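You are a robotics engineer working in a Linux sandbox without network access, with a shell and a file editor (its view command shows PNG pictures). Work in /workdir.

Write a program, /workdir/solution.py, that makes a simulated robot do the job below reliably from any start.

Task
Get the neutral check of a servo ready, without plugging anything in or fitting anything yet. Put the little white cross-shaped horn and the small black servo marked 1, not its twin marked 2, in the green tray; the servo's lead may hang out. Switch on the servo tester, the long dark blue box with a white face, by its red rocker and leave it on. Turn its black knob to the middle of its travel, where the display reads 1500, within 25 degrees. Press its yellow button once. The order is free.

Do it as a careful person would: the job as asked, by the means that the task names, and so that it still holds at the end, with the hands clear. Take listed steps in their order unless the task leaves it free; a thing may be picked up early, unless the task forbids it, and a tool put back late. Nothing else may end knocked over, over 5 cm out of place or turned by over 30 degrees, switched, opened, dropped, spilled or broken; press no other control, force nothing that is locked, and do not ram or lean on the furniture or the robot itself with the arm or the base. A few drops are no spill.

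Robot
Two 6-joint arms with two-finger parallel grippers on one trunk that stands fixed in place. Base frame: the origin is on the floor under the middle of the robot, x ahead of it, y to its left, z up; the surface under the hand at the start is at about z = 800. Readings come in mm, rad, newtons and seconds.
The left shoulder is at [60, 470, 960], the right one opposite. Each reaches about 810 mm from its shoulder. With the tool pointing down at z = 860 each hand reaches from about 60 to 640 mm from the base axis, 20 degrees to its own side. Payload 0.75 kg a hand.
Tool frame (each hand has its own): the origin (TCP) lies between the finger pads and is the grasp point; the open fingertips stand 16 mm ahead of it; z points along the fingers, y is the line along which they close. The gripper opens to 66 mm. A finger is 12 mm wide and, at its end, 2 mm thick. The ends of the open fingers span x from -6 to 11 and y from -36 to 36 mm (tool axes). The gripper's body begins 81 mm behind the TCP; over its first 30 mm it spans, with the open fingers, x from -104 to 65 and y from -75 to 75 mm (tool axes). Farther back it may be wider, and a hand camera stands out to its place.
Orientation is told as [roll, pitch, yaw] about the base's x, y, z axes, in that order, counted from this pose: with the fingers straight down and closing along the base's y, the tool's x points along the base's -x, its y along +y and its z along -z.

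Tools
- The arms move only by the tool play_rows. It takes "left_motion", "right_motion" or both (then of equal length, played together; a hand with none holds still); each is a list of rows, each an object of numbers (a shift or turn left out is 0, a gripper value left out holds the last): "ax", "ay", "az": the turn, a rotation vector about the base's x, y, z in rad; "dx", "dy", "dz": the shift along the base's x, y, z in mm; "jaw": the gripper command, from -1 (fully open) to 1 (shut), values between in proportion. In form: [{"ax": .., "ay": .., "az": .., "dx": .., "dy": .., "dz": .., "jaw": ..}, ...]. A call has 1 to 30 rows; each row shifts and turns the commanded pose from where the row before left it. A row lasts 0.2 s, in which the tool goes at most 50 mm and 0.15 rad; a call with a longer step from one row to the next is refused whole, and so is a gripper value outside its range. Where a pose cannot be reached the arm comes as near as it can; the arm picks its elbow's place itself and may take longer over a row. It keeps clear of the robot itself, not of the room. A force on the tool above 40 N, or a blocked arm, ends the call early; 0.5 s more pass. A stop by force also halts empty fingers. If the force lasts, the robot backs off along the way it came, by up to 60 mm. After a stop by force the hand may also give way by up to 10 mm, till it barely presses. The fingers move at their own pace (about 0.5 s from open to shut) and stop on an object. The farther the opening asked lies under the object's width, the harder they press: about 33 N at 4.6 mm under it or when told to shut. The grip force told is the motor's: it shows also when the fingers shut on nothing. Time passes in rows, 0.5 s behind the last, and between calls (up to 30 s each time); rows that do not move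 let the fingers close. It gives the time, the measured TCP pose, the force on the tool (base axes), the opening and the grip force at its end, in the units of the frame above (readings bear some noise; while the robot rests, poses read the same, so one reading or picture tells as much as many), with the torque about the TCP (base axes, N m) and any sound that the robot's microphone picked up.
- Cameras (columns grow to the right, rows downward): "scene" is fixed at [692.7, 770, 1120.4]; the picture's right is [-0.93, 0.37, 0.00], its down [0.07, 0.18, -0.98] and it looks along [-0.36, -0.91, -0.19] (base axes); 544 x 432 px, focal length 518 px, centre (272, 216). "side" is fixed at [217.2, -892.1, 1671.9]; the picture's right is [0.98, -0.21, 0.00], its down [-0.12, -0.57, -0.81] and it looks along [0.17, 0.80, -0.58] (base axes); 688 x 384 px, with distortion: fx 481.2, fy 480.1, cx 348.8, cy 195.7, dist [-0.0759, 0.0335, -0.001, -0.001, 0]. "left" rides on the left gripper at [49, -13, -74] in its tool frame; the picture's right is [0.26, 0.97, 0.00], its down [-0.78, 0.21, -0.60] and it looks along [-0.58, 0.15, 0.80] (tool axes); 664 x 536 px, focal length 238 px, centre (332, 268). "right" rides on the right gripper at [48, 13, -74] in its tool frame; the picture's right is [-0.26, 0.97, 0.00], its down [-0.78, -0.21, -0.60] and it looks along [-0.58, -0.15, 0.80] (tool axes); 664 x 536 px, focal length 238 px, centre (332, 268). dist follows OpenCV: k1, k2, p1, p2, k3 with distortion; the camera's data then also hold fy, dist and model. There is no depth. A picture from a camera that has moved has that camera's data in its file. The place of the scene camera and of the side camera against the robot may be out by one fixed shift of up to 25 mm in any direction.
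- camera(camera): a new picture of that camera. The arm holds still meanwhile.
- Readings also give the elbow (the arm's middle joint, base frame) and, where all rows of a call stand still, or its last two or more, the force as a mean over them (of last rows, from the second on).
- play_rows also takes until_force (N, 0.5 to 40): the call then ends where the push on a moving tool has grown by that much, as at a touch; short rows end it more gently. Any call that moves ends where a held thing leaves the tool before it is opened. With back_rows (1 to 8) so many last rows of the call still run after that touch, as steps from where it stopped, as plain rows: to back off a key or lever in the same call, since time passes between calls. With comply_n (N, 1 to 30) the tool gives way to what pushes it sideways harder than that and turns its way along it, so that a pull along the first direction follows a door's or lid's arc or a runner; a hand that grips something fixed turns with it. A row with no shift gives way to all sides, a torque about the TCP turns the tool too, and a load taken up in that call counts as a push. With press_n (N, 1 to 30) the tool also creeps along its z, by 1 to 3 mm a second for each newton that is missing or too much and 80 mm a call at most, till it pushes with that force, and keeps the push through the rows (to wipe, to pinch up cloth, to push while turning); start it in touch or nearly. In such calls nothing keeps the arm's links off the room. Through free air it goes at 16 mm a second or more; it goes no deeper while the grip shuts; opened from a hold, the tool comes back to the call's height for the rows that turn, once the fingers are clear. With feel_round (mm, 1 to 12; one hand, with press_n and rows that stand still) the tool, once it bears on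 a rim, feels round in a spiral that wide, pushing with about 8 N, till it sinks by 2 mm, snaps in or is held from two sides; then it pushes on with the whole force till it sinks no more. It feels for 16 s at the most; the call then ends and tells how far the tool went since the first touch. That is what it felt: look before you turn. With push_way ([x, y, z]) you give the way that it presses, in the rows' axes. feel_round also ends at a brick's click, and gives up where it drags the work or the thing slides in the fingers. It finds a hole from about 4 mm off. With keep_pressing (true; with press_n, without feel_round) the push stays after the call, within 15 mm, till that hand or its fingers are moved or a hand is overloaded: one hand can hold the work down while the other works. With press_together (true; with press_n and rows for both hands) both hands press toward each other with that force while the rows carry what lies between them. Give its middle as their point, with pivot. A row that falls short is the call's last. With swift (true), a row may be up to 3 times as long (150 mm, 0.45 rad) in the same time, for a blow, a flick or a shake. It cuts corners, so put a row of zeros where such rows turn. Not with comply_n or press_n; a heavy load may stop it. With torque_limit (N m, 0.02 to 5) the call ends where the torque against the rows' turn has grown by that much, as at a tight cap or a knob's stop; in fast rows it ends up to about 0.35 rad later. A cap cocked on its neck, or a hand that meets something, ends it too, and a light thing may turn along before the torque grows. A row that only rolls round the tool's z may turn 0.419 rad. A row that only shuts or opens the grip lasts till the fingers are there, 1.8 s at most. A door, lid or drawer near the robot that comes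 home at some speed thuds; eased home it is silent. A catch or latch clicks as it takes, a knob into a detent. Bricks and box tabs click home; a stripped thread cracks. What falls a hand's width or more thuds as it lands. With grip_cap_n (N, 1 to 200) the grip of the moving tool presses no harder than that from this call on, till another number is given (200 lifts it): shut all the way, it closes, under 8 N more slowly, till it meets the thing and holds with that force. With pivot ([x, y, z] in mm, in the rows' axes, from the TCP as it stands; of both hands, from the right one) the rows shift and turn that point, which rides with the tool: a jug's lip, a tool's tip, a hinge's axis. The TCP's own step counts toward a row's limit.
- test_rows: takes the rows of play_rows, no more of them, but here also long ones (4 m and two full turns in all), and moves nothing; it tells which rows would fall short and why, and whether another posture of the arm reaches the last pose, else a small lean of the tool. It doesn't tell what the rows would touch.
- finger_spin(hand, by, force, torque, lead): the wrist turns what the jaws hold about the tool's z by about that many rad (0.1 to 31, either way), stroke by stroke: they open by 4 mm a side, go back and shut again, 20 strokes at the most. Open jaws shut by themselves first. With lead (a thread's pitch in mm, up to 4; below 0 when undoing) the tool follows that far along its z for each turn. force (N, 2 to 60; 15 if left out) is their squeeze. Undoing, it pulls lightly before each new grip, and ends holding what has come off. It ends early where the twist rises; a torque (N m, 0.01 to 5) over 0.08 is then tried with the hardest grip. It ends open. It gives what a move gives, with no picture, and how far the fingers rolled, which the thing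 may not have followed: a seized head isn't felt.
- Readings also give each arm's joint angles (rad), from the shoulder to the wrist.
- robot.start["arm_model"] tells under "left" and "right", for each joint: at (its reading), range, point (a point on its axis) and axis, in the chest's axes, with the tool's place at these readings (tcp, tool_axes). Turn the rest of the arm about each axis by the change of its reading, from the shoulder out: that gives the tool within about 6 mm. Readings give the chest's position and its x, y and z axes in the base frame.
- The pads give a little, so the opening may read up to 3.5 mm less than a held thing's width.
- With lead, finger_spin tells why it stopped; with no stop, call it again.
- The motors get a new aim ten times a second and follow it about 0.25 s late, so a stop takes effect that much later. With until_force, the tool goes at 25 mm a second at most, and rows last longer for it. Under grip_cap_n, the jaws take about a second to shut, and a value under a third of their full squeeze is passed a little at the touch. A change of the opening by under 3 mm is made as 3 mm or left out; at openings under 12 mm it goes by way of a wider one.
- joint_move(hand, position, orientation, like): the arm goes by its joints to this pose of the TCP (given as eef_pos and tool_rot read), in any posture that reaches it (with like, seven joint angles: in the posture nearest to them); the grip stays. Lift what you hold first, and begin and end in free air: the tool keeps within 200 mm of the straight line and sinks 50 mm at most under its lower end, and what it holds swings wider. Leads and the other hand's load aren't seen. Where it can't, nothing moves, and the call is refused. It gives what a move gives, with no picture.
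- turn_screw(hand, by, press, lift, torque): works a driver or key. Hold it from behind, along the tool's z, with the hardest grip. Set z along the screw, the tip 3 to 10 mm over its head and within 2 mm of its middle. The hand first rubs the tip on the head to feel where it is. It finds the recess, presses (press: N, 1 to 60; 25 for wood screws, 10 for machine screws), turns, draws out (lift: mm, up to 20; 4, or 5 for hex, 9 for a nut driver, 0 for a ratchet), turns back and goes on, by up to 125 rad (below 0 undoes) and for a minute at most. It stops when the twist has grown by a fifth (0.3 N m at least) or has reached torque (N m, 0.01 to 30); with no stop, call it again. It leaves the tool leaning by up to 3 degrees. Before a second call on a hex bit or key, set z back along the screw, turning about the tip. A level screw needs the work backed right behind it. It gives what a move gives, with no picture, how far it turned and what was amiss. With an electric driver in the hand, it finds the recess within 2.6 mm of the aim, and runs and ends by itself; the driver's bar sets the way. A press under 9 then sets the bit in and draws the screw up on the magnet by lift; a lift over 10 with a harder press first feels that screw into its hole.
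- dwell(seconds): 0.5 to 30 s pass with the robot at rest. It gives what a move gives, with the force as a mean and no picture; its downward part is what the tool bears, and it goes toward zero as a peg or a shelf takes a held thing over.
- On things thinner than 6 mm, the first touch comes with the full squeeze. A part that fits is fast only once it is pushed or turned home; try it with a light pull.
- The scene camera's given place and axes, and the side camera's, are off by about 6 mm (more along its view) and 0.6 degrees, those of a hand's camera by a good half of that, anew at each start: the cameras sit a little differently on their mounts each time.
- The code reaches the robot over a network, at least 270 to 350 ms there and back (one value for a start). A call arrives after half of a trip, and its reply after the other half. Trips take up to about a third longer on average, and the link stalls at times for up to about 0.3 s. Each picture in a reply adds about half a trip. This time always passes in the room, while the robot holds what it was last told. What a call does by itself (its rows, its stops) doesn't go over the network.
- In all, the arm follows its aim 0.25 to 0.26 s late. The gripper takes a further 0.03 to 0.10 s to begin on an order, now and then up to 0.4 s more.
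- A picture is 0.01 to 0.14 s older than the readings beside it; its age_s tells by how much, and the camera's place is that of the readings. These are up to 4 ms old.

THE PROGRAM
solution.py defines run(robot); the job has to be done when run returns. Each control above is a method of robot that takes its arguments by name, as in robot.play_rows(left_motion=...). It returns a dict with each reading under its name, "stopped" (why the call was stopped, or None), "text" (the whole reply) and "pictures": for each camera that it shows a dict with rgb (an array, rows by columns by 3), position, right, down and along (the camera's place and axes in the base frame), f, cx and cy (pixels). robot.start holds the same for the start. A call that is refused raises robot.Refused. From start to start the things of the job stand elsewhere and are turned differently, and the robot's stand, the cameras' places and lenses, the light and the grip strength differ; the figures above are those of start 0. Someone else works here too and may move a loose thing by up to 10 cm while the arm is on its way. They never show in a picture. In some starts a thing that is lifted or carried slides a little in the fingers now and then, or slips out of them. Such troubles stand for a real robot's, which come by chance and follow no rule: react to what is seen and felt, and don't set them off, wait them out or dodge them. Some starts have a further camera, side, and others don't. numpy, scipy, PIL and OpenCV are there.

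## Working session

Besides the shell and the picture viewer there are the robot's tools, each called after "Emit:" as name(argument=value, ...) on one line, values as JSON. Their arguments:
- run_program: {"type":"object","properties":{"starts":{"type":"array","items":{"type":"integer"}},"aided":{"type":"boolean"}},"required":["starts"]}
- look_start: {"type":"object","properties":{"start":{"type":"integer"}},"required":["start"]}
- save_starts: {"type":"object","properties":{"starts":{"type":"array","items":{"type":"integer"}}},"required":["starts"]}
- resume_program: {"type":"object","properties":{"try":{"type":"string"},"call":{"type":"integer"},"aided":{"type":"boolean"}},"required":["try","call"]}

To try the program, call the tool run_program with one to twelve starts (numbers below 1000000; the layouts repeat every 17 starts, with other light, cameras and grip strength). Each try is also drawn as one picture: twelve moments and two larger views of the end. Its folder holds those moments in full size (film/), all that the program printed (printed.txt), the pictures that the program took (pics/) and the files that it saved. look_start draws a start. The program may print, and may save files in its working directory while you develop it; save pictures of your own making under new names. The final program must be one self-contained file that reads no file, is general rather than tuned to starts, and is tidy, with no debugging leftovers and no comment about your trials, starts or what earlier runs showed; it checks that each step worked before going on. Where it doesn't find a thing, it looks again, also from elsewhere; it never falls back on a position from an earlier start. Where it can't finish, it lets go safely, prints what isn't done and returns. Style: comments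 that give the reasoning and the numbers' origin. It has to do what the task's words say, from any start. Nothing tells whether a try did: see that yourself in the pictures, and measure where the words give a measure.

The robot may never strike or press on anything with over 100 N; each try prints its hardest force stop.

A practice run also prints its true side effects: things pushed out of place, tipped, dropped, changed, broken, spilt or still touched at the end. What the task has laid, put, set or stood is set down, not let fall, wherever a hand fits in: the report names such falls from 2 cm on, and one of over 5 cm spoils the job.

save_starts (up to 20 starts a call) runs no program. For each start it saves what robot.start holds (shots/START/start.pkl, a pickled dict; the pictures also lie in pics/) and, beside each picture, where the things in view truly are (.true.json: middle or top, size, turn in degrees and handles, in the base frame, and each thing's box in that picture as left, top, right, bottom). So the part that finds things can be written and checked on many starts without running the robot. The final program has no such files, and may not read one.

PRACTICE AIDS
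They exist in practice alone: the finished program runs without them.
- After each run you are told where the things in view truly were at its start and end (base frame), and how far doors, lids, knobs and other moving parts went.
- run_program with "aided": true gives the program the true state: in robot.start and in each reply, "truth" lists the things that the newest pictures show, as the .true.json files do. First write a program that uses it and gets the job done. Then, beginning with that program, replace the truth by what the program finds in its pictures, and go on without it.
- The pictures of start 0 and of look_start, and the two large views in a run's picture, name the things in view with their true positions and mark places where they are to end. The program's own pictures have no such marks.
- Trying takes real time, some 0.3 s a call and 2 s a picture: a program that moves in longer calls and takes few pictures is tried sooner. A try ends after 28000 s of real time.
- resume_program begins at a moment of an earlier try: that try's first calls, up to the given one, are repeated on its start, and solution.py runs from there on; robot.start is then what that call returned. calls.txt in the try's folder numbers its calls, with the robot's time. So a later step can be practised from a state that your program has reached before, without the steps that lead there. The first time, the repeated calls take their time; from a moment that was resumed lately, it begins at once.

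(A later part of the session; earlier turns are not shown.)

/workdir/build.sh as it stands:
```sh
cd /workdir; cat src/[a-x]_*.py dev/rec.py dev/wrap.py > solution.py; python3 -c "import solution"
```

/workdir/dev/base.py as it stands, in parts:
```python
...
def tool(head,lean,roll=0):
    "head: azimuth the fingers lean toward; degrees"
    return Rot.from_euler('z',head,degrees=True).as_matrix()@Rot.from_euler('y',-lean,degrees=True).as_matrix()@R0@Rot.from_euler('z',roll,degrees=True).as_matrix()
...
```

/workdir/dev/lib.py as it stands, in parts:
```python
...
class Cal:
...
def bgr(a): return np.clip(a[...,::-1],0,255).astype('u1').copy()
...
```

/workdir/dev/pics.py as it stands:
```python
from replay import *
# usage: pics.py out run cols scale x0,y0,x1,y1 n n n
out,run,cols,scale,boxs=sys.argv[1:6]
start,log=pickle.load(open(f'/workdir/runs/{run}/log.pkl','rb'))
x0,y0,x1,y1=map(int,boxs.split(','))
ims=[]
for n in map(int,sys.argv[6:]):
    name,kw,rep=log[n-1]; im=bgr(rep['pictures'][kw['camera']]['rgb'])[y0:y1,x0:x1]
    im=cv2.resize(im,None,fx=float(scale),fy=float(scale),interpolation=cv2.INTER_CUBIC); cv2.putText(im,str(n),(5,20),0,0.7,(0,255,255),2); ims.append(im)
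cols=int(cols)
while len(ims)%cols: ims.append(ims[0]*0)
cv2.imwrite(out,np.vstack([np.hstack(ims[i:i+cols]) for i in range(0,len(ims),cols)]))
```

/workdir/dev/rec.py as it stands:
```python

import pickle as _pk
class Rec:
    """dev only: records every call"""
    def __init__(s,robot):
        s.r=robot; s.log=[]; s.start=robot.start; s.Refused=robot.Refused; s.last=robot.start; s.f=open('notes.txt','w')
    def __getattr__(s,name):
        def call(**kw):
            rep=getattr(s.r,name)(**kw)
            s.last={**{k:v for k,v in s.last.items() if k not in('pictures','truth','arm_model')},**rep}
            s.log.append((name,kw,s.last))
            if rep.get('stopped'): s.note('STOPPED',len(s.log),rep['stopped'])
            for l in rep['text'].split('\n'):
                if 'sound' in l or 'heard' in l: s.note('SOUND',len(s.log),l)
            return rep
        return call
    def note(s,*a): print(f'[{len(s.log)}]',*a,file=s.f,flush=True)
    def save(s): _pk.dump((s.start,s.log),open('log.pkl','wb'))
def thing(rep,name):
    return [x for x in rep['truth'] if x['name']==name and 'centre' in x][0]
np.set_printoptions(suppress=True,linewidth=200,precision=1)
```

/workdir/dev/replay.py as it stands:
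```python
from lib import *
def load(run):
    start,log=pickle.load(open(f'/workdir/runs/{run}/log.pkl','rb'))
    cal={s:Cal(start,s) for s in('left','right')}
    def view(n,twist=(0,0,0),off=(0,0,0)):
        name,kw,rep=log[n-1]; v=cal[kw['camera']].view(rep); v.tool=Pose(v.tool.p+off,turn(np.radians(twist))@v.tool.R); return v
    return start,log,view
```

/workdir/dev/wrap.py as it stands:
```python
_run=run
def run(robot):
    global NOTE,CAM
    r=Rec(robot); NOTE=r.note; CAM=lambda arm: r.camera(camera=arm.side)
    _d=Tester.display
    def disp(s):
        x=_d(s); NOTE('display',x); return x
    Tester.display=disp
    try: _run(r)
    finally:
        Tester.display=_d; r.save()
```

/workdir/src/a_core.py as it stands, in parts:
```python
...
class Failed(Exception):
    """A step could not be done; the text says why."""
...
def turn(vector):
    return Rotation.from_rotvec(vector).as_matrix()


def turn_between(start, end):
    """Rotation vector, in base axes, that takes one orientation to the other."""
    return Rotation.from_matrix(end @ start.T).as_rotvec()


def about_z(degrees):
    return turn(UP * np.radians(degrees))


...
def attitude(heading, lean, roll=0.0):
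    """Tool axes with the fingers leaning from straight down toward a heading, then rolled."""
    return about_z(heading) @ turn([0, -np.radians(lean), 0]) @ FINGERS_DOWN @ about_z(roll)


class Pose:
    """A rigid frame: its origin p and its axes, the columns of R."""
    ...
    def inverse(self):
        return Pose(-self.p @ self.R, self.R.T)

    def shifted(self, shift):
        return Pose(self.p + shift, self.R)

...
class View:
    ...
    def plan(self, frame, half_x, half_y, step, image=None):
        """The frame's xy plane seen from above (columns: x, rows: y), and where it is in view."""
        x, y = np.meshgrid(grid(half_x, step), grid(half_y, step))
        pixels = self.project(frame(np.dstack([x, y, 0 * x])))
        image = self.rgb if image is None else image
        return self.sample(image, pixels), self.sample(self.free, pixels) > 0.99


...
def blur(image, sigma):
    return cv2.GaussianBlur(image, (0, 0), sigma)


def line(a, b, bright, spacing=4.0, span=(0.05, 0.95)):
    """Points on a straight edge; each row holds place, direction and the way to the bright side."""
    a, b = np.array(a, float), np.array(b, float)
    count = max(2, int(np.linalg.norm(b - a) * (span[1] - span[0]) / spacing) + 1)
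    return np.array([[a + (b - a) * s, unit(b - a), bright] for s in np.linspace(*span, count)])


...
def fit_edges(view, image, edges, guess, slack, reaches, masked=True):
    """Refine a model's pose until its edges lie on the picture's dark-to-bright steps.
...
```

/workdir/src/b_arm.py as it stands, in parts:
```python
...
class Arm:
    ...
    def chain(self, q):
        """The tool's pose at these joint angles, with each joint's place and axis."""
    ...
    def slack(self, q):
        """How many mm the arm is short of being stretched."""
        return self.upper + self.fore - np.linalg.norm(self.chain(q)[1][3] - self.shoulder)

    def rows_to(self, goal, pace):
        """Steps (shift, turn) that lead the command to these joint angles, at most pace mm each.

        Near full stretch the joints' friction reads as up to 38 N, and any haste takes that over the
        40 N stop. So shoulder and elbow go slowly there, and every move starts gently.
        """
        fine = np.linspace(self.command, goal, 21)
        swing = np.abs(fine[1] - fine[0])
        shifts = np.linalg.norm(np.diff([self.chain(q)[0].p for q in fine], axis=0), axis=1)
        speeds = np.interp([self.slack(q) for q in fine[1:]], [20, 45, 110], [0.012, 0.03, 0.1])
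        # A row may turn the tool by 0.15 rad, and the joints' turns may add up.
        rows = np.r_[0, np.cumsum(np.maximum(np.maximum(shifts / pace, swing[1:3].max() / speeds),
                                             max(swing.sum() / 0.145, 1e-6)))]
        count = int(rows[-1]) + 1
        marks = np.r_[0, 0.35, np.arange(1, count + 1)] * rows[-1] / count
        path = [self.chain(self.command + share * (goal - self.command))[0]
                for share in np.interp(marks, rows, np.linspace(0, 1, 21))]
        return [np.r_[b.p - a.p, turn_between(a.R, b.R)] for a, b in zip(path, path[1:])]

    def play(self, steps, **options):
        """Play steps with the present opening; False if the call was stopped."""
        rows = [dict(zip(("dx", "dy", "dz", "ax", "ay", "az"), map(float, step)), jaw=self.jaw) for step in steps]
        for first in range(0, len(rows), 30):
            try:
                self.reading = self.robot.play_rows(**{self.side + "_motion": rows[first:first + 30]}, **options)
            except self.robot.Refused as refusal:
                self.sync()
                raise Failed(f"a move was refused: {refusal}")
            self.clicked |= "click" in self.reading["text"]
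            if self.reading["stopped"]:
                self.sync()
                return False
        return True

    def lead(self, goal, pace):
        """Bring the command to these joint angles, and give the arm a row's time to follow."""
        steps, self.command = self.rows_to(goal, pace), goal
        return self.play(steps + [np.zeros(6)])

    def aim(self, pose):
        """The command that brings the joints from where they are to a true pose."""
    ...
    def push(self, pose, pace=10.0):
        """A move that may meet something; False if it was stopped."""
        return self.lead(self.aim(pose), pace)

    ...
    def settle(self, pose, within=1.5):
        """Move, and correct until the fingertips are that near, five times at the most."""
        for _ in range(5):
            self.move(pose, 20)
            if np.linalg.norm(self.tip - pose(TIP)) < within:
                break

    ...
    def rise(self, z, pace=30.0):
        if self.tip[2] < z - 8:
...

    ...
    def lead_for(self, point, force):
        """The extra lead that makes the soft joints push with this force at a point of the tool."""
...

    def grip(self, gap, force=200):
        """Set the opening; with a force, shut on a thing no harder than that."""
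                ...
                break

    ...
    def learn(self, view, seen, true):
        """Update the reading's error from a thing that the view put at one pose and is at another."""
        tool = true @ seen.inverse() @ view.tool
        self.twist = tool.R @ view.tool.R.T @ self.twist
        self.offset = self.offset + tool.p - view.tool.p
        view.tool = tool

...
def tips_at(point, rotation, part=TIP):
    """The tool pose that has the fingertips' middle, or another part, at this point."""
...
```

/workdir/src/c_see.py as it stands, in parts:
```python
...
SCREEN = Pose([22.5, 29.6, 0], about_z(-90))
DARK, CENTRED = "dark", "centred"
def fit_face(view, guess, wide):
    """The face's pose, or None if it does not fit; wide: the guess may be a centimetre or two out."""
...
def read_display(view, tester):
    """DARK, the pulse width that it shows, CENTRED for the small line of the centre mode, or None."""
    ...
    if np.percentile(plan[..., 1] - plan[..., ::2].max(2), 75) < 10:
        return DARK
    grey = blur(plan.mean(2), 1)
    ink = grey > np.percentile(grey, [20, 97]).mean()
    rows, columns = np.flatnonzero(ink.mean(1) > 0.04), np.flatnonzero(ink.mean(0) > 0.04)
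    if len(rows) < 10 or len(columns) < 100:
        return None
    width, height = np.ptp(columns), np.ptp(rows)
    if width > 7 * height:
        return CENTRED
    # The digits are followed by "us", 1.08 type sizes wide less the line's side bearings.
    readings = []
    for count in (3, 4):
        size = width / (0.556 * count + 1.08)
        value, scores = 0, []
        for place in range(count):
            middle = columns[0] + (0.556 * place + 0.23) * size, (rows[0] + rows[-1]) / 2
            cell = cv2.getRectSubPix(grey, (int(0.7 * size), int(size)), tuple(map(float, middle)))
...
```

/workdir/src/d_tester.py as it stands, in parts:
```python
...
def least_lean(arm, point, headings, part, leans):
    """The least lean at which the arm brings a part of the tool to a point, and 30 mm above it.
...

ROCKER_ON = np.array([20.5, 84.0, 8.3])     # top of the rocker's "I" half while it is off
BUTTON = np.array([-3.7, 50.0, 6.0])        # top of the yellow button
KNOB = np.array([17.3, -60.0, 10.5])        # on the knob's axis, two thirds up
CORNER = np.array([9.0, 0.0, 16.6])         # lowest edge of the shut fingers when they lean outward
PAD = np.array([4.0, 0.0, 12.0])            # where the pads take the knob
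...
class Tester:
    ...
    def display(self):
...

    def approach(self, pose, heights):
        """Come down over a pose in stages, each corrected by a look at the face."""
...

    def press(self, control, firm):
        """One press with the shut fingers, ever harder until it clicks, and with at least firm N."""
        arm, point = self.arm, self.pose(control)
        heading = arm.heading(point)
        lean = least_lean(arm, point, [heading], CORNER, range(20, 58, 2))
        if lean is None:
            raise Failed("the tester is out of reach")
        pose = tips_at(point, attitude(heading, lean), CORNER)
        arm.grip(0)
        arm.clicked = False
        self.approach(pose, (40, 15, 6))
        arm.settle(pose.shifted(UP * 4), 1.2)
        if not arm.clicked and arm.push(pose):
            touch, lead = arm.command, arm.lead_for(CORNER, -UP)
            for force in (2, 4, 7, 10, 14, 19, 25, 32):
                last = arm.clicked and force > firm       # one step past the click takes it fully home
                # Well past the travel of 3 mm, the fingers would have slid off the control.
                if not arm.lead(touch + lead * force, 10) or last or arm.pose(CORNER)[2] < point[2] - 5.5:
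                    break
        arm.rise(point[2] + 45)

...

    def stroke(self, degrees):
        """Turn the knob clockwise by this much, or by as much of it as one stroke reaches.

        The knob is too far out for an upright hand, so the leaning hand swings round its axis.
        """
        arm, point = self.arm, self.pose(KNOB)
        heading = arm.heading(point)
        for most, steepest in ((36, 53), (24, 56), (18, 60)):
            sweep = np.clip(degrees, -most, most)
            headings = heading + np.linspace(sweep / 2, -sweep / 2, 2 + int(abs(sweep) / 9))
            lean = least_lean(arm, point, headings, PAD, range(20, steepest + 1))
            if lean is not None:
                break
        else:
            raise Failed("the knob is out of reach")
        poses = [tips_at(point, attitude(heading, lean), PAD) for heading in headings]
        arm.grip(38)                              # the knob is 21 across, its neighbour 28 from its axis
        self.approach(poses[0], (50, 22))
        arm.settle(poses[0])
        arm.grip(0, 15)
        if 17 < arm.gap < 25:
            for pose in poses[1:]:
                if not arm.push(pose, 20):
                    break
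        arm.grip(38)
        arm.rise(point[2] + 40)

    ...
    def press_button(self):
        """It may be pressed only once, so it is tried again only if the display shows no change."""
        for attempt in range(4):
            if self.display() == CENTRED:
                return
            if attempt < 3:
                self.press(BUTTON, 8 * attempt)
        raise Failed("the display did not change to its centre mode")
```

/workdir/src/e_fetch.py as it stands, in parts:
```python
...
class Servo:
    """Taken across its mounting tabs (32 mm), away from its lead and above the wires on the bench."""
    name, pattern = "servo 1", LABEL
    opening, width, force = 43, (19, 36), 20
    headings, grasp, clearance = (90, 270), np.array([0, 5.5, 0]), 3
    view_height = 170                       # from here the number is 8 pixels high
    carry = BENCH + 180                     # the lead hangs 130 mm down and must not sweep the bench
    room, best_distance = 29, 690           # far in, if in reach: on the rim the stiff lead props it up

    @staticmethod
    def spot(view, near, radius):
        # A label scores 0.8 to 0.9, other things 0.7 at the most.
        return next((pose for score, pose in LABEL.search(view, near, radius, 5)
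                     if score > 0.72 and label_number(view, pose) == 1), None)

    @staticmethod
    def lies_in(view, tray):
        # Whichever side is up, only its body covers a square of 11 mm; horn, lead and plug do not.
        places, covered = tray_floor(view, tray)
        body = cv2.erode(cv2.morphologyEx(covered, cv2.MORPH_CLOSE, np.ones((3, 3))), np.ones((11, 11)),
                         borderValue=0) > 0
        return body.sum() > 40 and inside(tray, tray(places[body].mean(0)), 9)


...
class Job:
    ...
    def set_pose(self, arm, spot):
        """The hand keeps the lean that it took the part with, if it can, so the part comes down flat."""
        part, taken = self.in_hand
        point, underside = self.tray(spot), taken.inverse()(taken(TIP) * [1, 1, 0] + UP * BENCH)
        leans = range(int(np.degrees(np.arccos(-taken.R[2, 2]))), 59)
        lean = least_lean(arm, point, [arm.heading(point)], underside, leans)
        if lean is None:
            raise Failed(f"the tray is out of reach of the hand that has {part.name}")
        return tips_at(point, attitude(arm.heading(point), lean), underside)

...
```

```bash
cd /workdir/dev; python3 - <<'E'
from replay import *
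start,log,view=load('009_start59')
L=pickle.load(open('/workdir/runs/011_start59/L.pkl','rb'))
cal=Cal(start,'left'); print('mount fit',cal.q, cal.mount.p-cal.given.p)
T=Pose([670,205,826.3],about_z(0))
ims=[]
for n,rep in [(21,log[20][2]),(23,log[22][2]),(47,log[46][2]),(70,log[69][2])]+[(24+i,l[2]) for i,l in enumerate(L)]:
    v=cal.view(rep); seen=fit_face(v,T,True)
    loc=seen.inverse()@v.tool
    print(n,'corner in tester',loc(CORNER),'lean',np.degrees(np.arccos(-loc.R[2,2])).round(1),'read corner',v.tool(CORNER)-T.p)
    if n in(21,70):
        for z in (6,8):
            pl,_=v.plan(seen@Pose([14.5,84,z]),18,12,0.08); im=bgr(pl)
            for x in range(0,30,5): cv2.line(im,(int((x-14.5+18)/0.08),0),(int((x-14.5+18)/0.08),20),(0,255,255),1)
            ims.append(im)
    if n in (26,28,31,33): ims.append(cv2.resize(bgr(v.rgb[150:250,265:415]),ims[0].shape[1::-1],interpolation=cv2.INTER_CUBIC))
cv2.imwrite('/tmp/a.png',np.vstack([np.hstack(ims[i:i+2]) for i in range(0,8,2)]))
E
```

```text
mount fit 0.9666666666666667 [-0.19  0.03 -5.52]
21 corner in tester [19.19 84.06 21.97] lean 29.9 read corner [19.09 86.26 21.73]
23 corner in tester [20.18 84.   15.37] lean 30.4 read corner [19.89 86.45 14.83]Traceback (most recent call last):
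  File "<stdin>", line 9, in <module>
AttributeError: 'NoneType' object has no attribute 'inverse'
```

View /tmp/a.png

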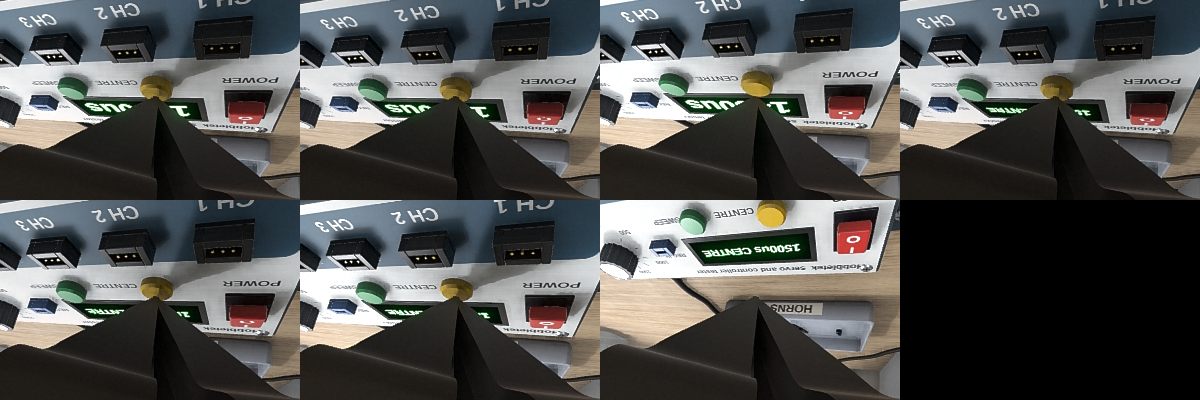

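```bash
cd /workdir/dev; python3 - <<'E'
from replay import *
start,log,view=load('009_start59')
L=pickle.load(open('/workdir/runs/011_start59/L.pkl','rb'))
cal=Cal(start,'left')
T=Pose([670,205,826.3],about_z(0))
ims=[]; G=T
for n,rep in [(21,log[20][2]),(23,log[22][2]),(47,log[46][2]),(70,log[69][2])]+[(24+i,l[2]) for i,l in enumerate(L)]:
    v=cal.view(rep); image=blur(v.rgb.min(2),0.6)
    seen,s,f=fit_edges(v,image,FACE_EDGES,G,[4,4,3,1.5,1.5,1.5] if n>21 else [20,20,12,5,5,5],[8,5,3,2,2] if n>21 else [12,8,5,3,2,2])
    if n==21: G=seen
    loc=seen.inverse()@v.tool
    print(n,s.sum(),f.sum(),'corner in tester',loc(CORNER),'lean',np.degrees(np.arccos(-loc.R[2,2])).round(1),'read corner',v.tool(CORNER)-T.p)
    if n in(21,70):
        for z in (6,8):
            pl,_=v.plan(seen@Pose([14.5,84,z]),18,12,0.08); im=bgr(pl)
            for x in range(0,30,5): cv2.line(im,(int((x-14.5+18)/0.08),0),(int((x-14.5+18)/0.08),20),(0,255,255),1)
            ims.append(im)
    if n in (26,28,31,33): ims.append(cv2.resize(bgr(v.rgb[150:250,265:415]),ims[0].shape[1::-1],interpolation=cv2.INTER_CUBIC))
cv2.imwrite('/tmp/a.png',np.vstack([np.hstack(ims[i:i+2]) for i in range(0,8,2)]))
E
```

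```text
21 210 115 corner in tester [19.78 84.85 20.77] lean 27.8 read corner [19.09 86.26 21.73]
23 203 181 corner in tester [20.11 84.02 15.43] lean 30.3 read corner [19.89 86.45 14.83]
47 197 172 corner in tester [18.99 84.12 13.02] lean 29.6 read corner [19.01 86.69 12.54]
70 203 181 corner in tester [20.04 84.43 15.23] lean 29.9 read corner [20.17 86.97 14.9 ]
24 187 168 corner in tester [18.29 84.81 11.14] lean 29.4 read corner [18.39 87.23 10.64]
25 194 171 corner in tester [19.11 83.76 12.56] lean 29.7 read corner [19.18 86.34 12.21]
26 184 169 corner in tester [18.05 85.37  9.82] lean 29.7 read corner [17.87 87.68  9.45]
27 187 175 corner in tester [18.57 84.17  9.82] lean 30.0 read corner [18.57 86.52  9.29]
28 185 172 corner in tester [18.89 84.1   9.72] lean 30.1 read corner [19.07 86.53  9.29]
29 185 172 corner in tester [18.81 84.07  9.8 ] lean 30.0 read corner [18.92 86.88  9.29]
30 185 176 corner in tester [18.98 84.1   9.58] lean 30.0 read corner [19.02 86.56  8.87]
31 185 171 corner in tester [18.8  84.1   9.54] lean 29.9 read corner [19.09 86.68  8.82]
32 185 175 corner in tester [17.77 84.28  9.37] lean 29.8 read corner [17.82 86.9   8.84]
33 189 181 corner in tester [16.68 84.54  9.15] lean 29.6 read corner [16.99 87.01  8.26]
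34 201 190 corner in tester [14.   85.03  8.68] lean 28.8 read corner [14.53 87.53  7.68]
```

View /tmp/a.png

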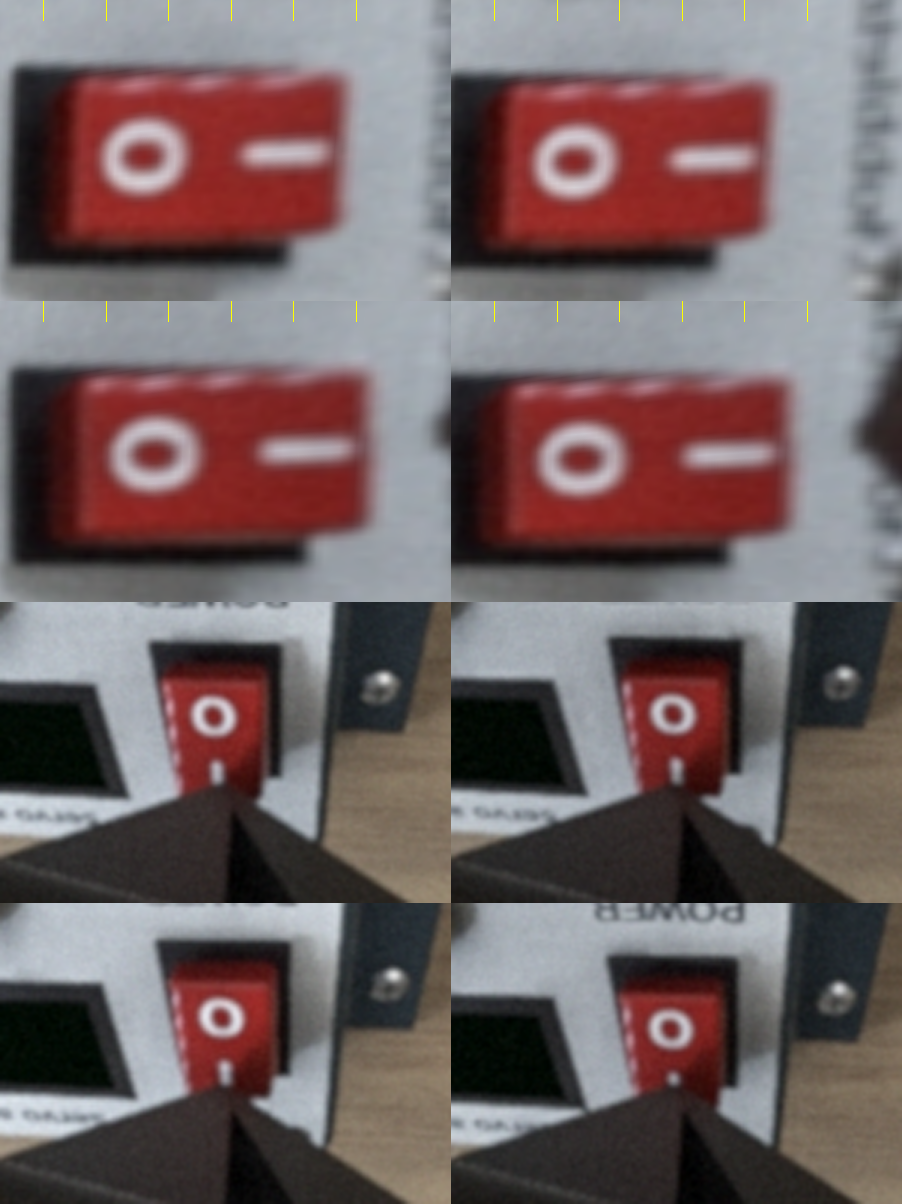

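```bash
cd /workdir/dev; python3 calls.py 009_start53 200-222; python3 pics.py /tmp/b.png 009_start53 2 1 0,0,664,400 209 211 216 228
```

```text
200 play_ r 4 sl 42 tot [0. 0. 0.] tip [637.1 -90.8 807.2] dq [ 0 -2 -2 -4  0  3] F [-2 -2  0] gap 31.5  
201 play_ r 5 sl 40 tot [ 0.9  1.1 41.2] tip [636.3 -90.6 832.3] dq [  0 -37 -15 -26  54  33] F [-2 -1 -9] gap 31.5  
202 play_ r 8 sl 44 tot [-17.3 -10.9  65.8] tip [625.3 -96.7 905.1] dq [  -2 -144   33  -28  103   42] F [26 16 -2] gap 31.5  
203 play_ r 6 sl 35 tot [-13.8  -8.7  77.9] tip [ 612.7 -104.6  979.2] dq [  0 -96 -79 -45 180  68] F [ 0  0 -8] gap 31.5  
204 play_ r 8 sl 53 tot [-62.1  57.9  -5.2] tip [551.4 -48.  981.4] dq [145 -93 157 -72 -96 119] F [23 18  3] gap 31.5  
205 play_ r 6 sl 58 tot [-60.1  56.1  -1.6] tip [492.1   8.2 978.6] dq [150 -16  37 -91 -29 136] F [21 21  4] gap 31.5  
206 play_ r 6 sl 50 tot [-59.   58.2 -21.2] tip [432.5  64.2 980.2] dq [145  32 -64 -82  33 143] F [-14 -21  -5] gap 31.5  
207 play_ r 8 sl 36 tot [-61.7  55.8   0.3] tip [369.7 119.8 979.3] dq [ 147   70 -119  -83   49  138] F [-13 -26  -7] gap 31.5  
208 play_ r 7 sl 38 tot [ 10.4  15.8 -73. ] tip [378.  136.8 912.2] dq [   0  113   16  -11 -138   14] F [3 6 6] gap 31.5  
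209 camera right
210 play_ r 6 sl 44 tot [ -1.9   5.5 -69.8] tip [377.6 141.7 843. ] dq [   3   96   52  -16 -140   16] F [3 6 6] gap 31.5  
211 camera right
212 play_ r 4 sl 44 tot [  3.7  -0.4 -18. ] tip [379.  142.1 824.5] dq [  0  33   2 -10 -31  14] F [3 6 5] gap 31.5  
213 play_ r 4 sl 45 tot [ -0.   -0.  -10.8] tip [379.7 142.8 814.4] dq [ -1  14   8  -2 -30   1] F [ 5 11  6] gap 31.5  
214 play_ r 3 sl 45 tot [-0.9 -0.3 -2.5] tip [379.9 142.9 814.5] dq [  1   0   0 -10  -2   7] F [-1 -2  6] gap 31.5  
215 play_ r 4 sl 45 tot [ 0.8  4.1 15.5] tip [380.  142.7 814.6] dq [ 0  0 -1  0  2  0] F [ -7 -15   0] gap 31.5  
216 camera right
217 play_ r 4 sl 45 tot [0. 0. 0.] tip [380.6 143.1 815.2] dq [ 2  2  0 -7 -2  4] F [ 5 10  1] gap 42.4  
218 play_ r 8 sl 39 tot [ 2.1  0.2 76.4] tip [381.5 141.7 863.4] dq [ -2 -61 -54  14 128 -21] F [-1 -2 -9] gap 42.4  
219 play_ r 4 sl 38 tot [-2.6 -3.9 23. ] tip [379.4 138.7 888.8] dq [  0 -45  -4   9  45 -18] F [ -2  -4 -10] gap 66.0  
220 play_ r 9 sl 46 tot [-20.5 -48.7  52. ] tip [359.6  95.1 949.5] dq [  -5 -175   70   26  220  -26] F [ 8 18 -2] gap 66.0  
221 play_ r 7 sl 44 tot [-20.6 -43.5  62.2] tip [ 339.    50.6 1012. ] dq [  -3 -131  -14   14  255  -14] F [ 1  3 -7] gap 66.0  
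222 camera right
```

View /tmp/b.png

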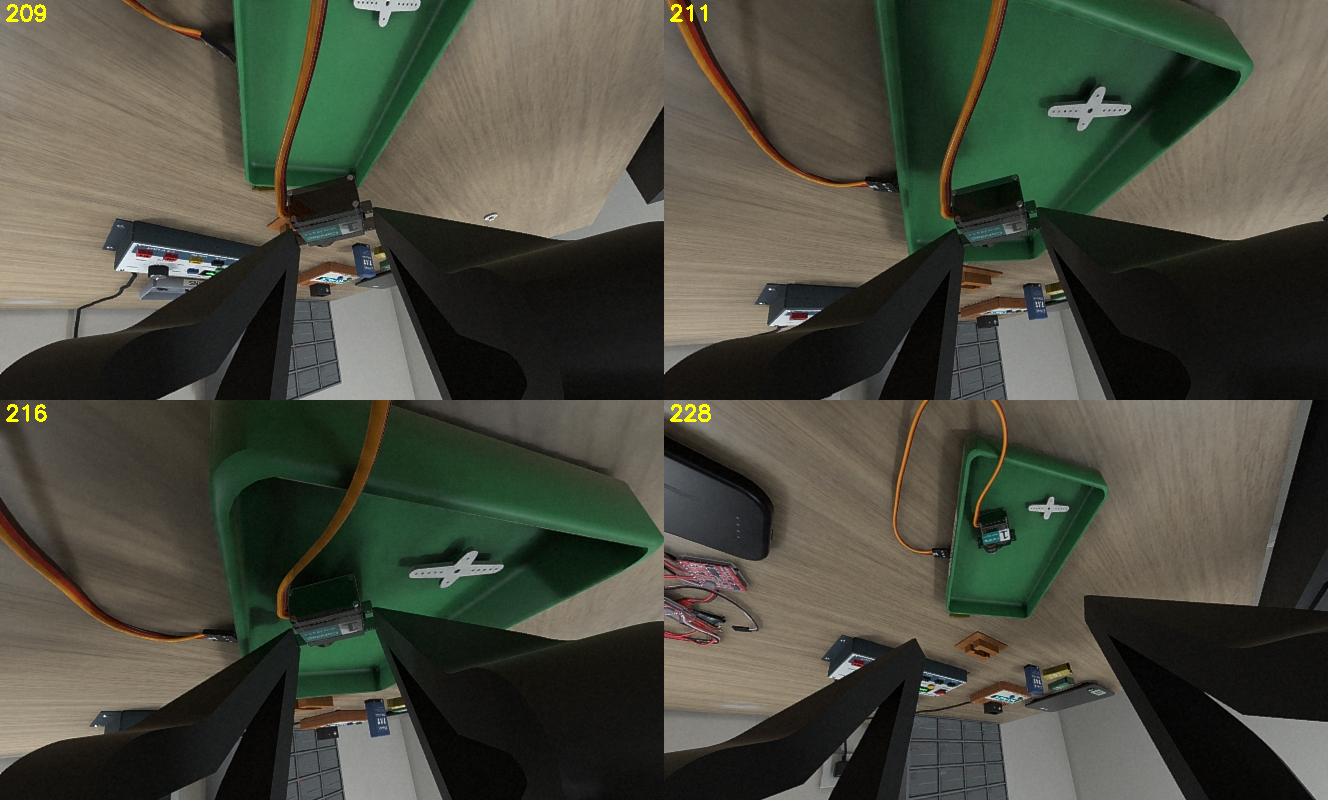

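```bash
cd /workdir && python3 - <<'E'
import re
def sub(f,a,b):
    s=open(f).read(); assert s.count(a)==1,(f,a,s.count(a)); open(f,'w').write(s.replace(a,b))
B='src/b_arm.py'
s=open(B).read()
i=s.index('    def rows_to('); j=s.index('    def play(self')
s=s[:i]+'''    def rows_to(self, goals, pace):
        """Steps (shift, turn) that lead the command through these joint angles, at most pace mm each.

        Near full stretch the joints' friction reads as up to 38 N, and any haste takes that over the
        40 N stop. So shoulder and elbow go slowly there, and every move starts gently.
        """
        legs = [np.linspace(a, b, 21)[1:] for a, b in zip([self.command, *goals], goals)]
        fine = np.vstack([self.command, *legs])
        swings = np.abs(np.diff(fine, axis=0))
        shifts = np.linalg.norm(np.diff([self.chain(q)[0].p for q in fine], axis=0), axis=1)
        speeds = np.interp([self.slack(q) for q in fine[1:]], [20, 45, 110], [0.012, 0.03, 0.1])
        # A row may turn the tool by 0.15 rad, and the joints' turns may add up.
        needs = np.max([shifts / pace, swings[:, 1:3].max(1) / speeds, swings.sum(1) / 0.145], axis=0)
        rows = np.r_[0, np.cumsum(needs + 1e-6)]
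        count = int(rows[-1]) + 1
        marks = np.r_[0, 0.35, np.arange(1, count + 1)] * rows[-1] / count
        path = [self.chain(q)[0] for q in np.transpose([np.interp(marks, rows, q) for q in fine.T])]
        return [np.r_[b.p - a.p, turn_between(a.R, b.R)] for a, b in zip(path, path[1:])]

'''+s[j:]
open(B,'w').write(s)
sub(B,'''    def lead(self, goal, pace):
        """Bring the command to these joint angles, and give the arm a row's time to follow."""
        steps, self.command = self.rows_to(goal, pace), goal
''','''    def lead(self, goals, pace):
        """Take the command through these joint angles, and give the arm a row's time to follow."""
        steps, self.command = self.rows_to(goals, pace), goals[-1]
''')
sub(B,'return self.lead(self.aim(pose), pace)','return self.lead([self.aim(pose)], pace)')
sub(B,'self.twist = tool.R @ view.tool.R.T @ self.twist','self.twist = turn(turn_between(view.tool.R, tool.R)) @ self.twist')
D='src/d_tester.py'
s=open(D).read()
i=s.index('    def press(self'); j=s.index('    def stroke(')
s=s[:i]+'''    def press(self, control, way, firm):
        """One press with the shut fingers, ever harder until it clicks, and with at least firm N."""
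        arm, point = self.arm, self.pose(control)
        heading = arm.heading(point)
        lean = least_lean(arm, point, [heading], CORNER, range(20, 58, 2))
        if lean is None:
            raise Failed("the tester is out of reach")
        pose = tips_at(point, attitude(heading, lean), CORNER)
        arm.grip(0)
        self.approach(pose, (40, 16))
        arm.settle(pose.shifted(UP * 10))
        # Touch and first push are one sweep and the push only grows: a pause at the touch would let
        # the button's spring throw the soft arm back, and the rest would count as a second press.
        touch, lead = arm.aim(pose), arm.lead_for(CORNER, self.pose.R @ way)
        arm.clicked, goals = False, [touch]
        for force in (6, 9, 13, 18, 24, 31):
            last = arm.clicked and force > firm           # one step past the click takes it fully home
            if not arm.lead(goals + [touch + lead * force], 10) or last:
                break
            if arm.pose(CORNER)[2] < point[2] - 6:        # twice the travel: the fingers have slid off
                break
            goals = []
        arm.rise(point[2] + 45)

    def switch_on(self):
        for attempt in range(4):
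            if self.display() != DARK:
                return
            if attempt < 3:
                self.press(ROCKER_ON, ROCKER_WAY, 8 * attempt)
        raise Failed("the display stays dark")

'''+s[j:]
open(D,'w').write(s)
sub(D,'''ROCKER_ON = np.array([20.5, 84.0, 8.3])     # top of the rocker's "I" half while it is off
''','''ROCKER_ON = np.array([22.0, 84.0, 9.0])     # on the raised "I" half, 8 from the pivot and 2 from the end
ROCKER_WAY = np.array([0.25, 0.0, -1.0])    # square to that half, so the fingers don't slide to the pivot
''')
sub(D,"CORNER = np.array([9.0, 0.0, 16.6])         # lowest edge","CORNER = np.array([11.0, 0.0, 16.3])        # lowest edge")
sub(D,'self.press(BUTTON, 8 * attempt)','self.press(BUTTON, -UP, 8 * attempt)')
sub(D,'''        poses = [tips_at(point, attitude(heading, lean), PAD) for heading in headings]
        arm.grip(38)                              # the knob is 21 across, its neighbour 28 from its axis
        self.approach(poses[0], (50, 22))
        arm.settle(poses[0])
        arm.grip(0, 15)
        if 17 < arm.gap < 25:
            for pose in poses[1:]:
                if not arm.push(pose, 20):
                    break
''','''        start = tips_at(point, attitude(headings[0], lean), PAD)
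        arm.grip(38)                              # the knob is 21 across, its neighbour 28 from its axis
        self.approach(start, (50, 22))
        arm.settle(start)
        arm.grip(0, 10)
        if 17 < arm.gap < 25:
            held = arm.pose(PAD)                  # the stretched arm is stiff, so it must not tug at the knob
            for heading in headings[1:]:
                pose = tips_at(held, attitude(heading, lean), PAD)
                if not (arm.push(pose, 20) or arm.push(pose, 10)):
                    break
''')
sub('src/e_fetch.py',"leans = range(int(np.degrees(np.arccos(-taken.R[2, 2]))), 59)","leans = range(int(np.degrees(np.arccos(min(-taken.R[2, 2], 1)))), 59)")
sub('src/e_fetch.py',"room, best_distance = 29, 690","room, best_distance = 32, 690")
sub('src/c_see.py',"""    if width > 7 * height:
        return CENTRED""","""    if width > 7 * height:
        return CENTRED if 50 < width * step < 63 and height * step > 3 else None""")
E
cd dev; python3 - <<'E'
from replay import *
for run in ('009_start53','009_start59','008_start42'):
    start,log,view=load(run)
    import re
    n=int(re.findall(r'\[(\d+)\] display centred',open(f'/workdir/runs/{run}/notes.txt').read())[0])
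    v=view(n); T=fit_face(v,Pose([670,205 if run!='008_start42' else 205,826.3]),True) or fit_face(v,Pose([670,155,826.3]),True)
    plan,seen=v.plan(T@SCREEN,32,9,.2); grey=blur(plan.mean(2),1); ink=grey>np.percentile(grey,[20,97]).mean()
    rows,columns=np.flatnonzero(ink.mean(1)>0.04),np.flatnonzero(ink.mean(0)>0.04); print(run,np.ptp(columns)*.2,np.ptp(rows)*.2,read_display(v,T))
E
```

```text
009_start53 58.2 6.6000000000000005 centred
009_start59 58.400000000000006 6.800000000000001 centredTraceback (most recent call last):
  File "<stdin>", line 7, in <module>
TypeError: unsupported operand type(s) for @: 'NoneType' and 'Pose'
```

```bash
cd /workdir && sh build.sh
```

```text
(no output)
```

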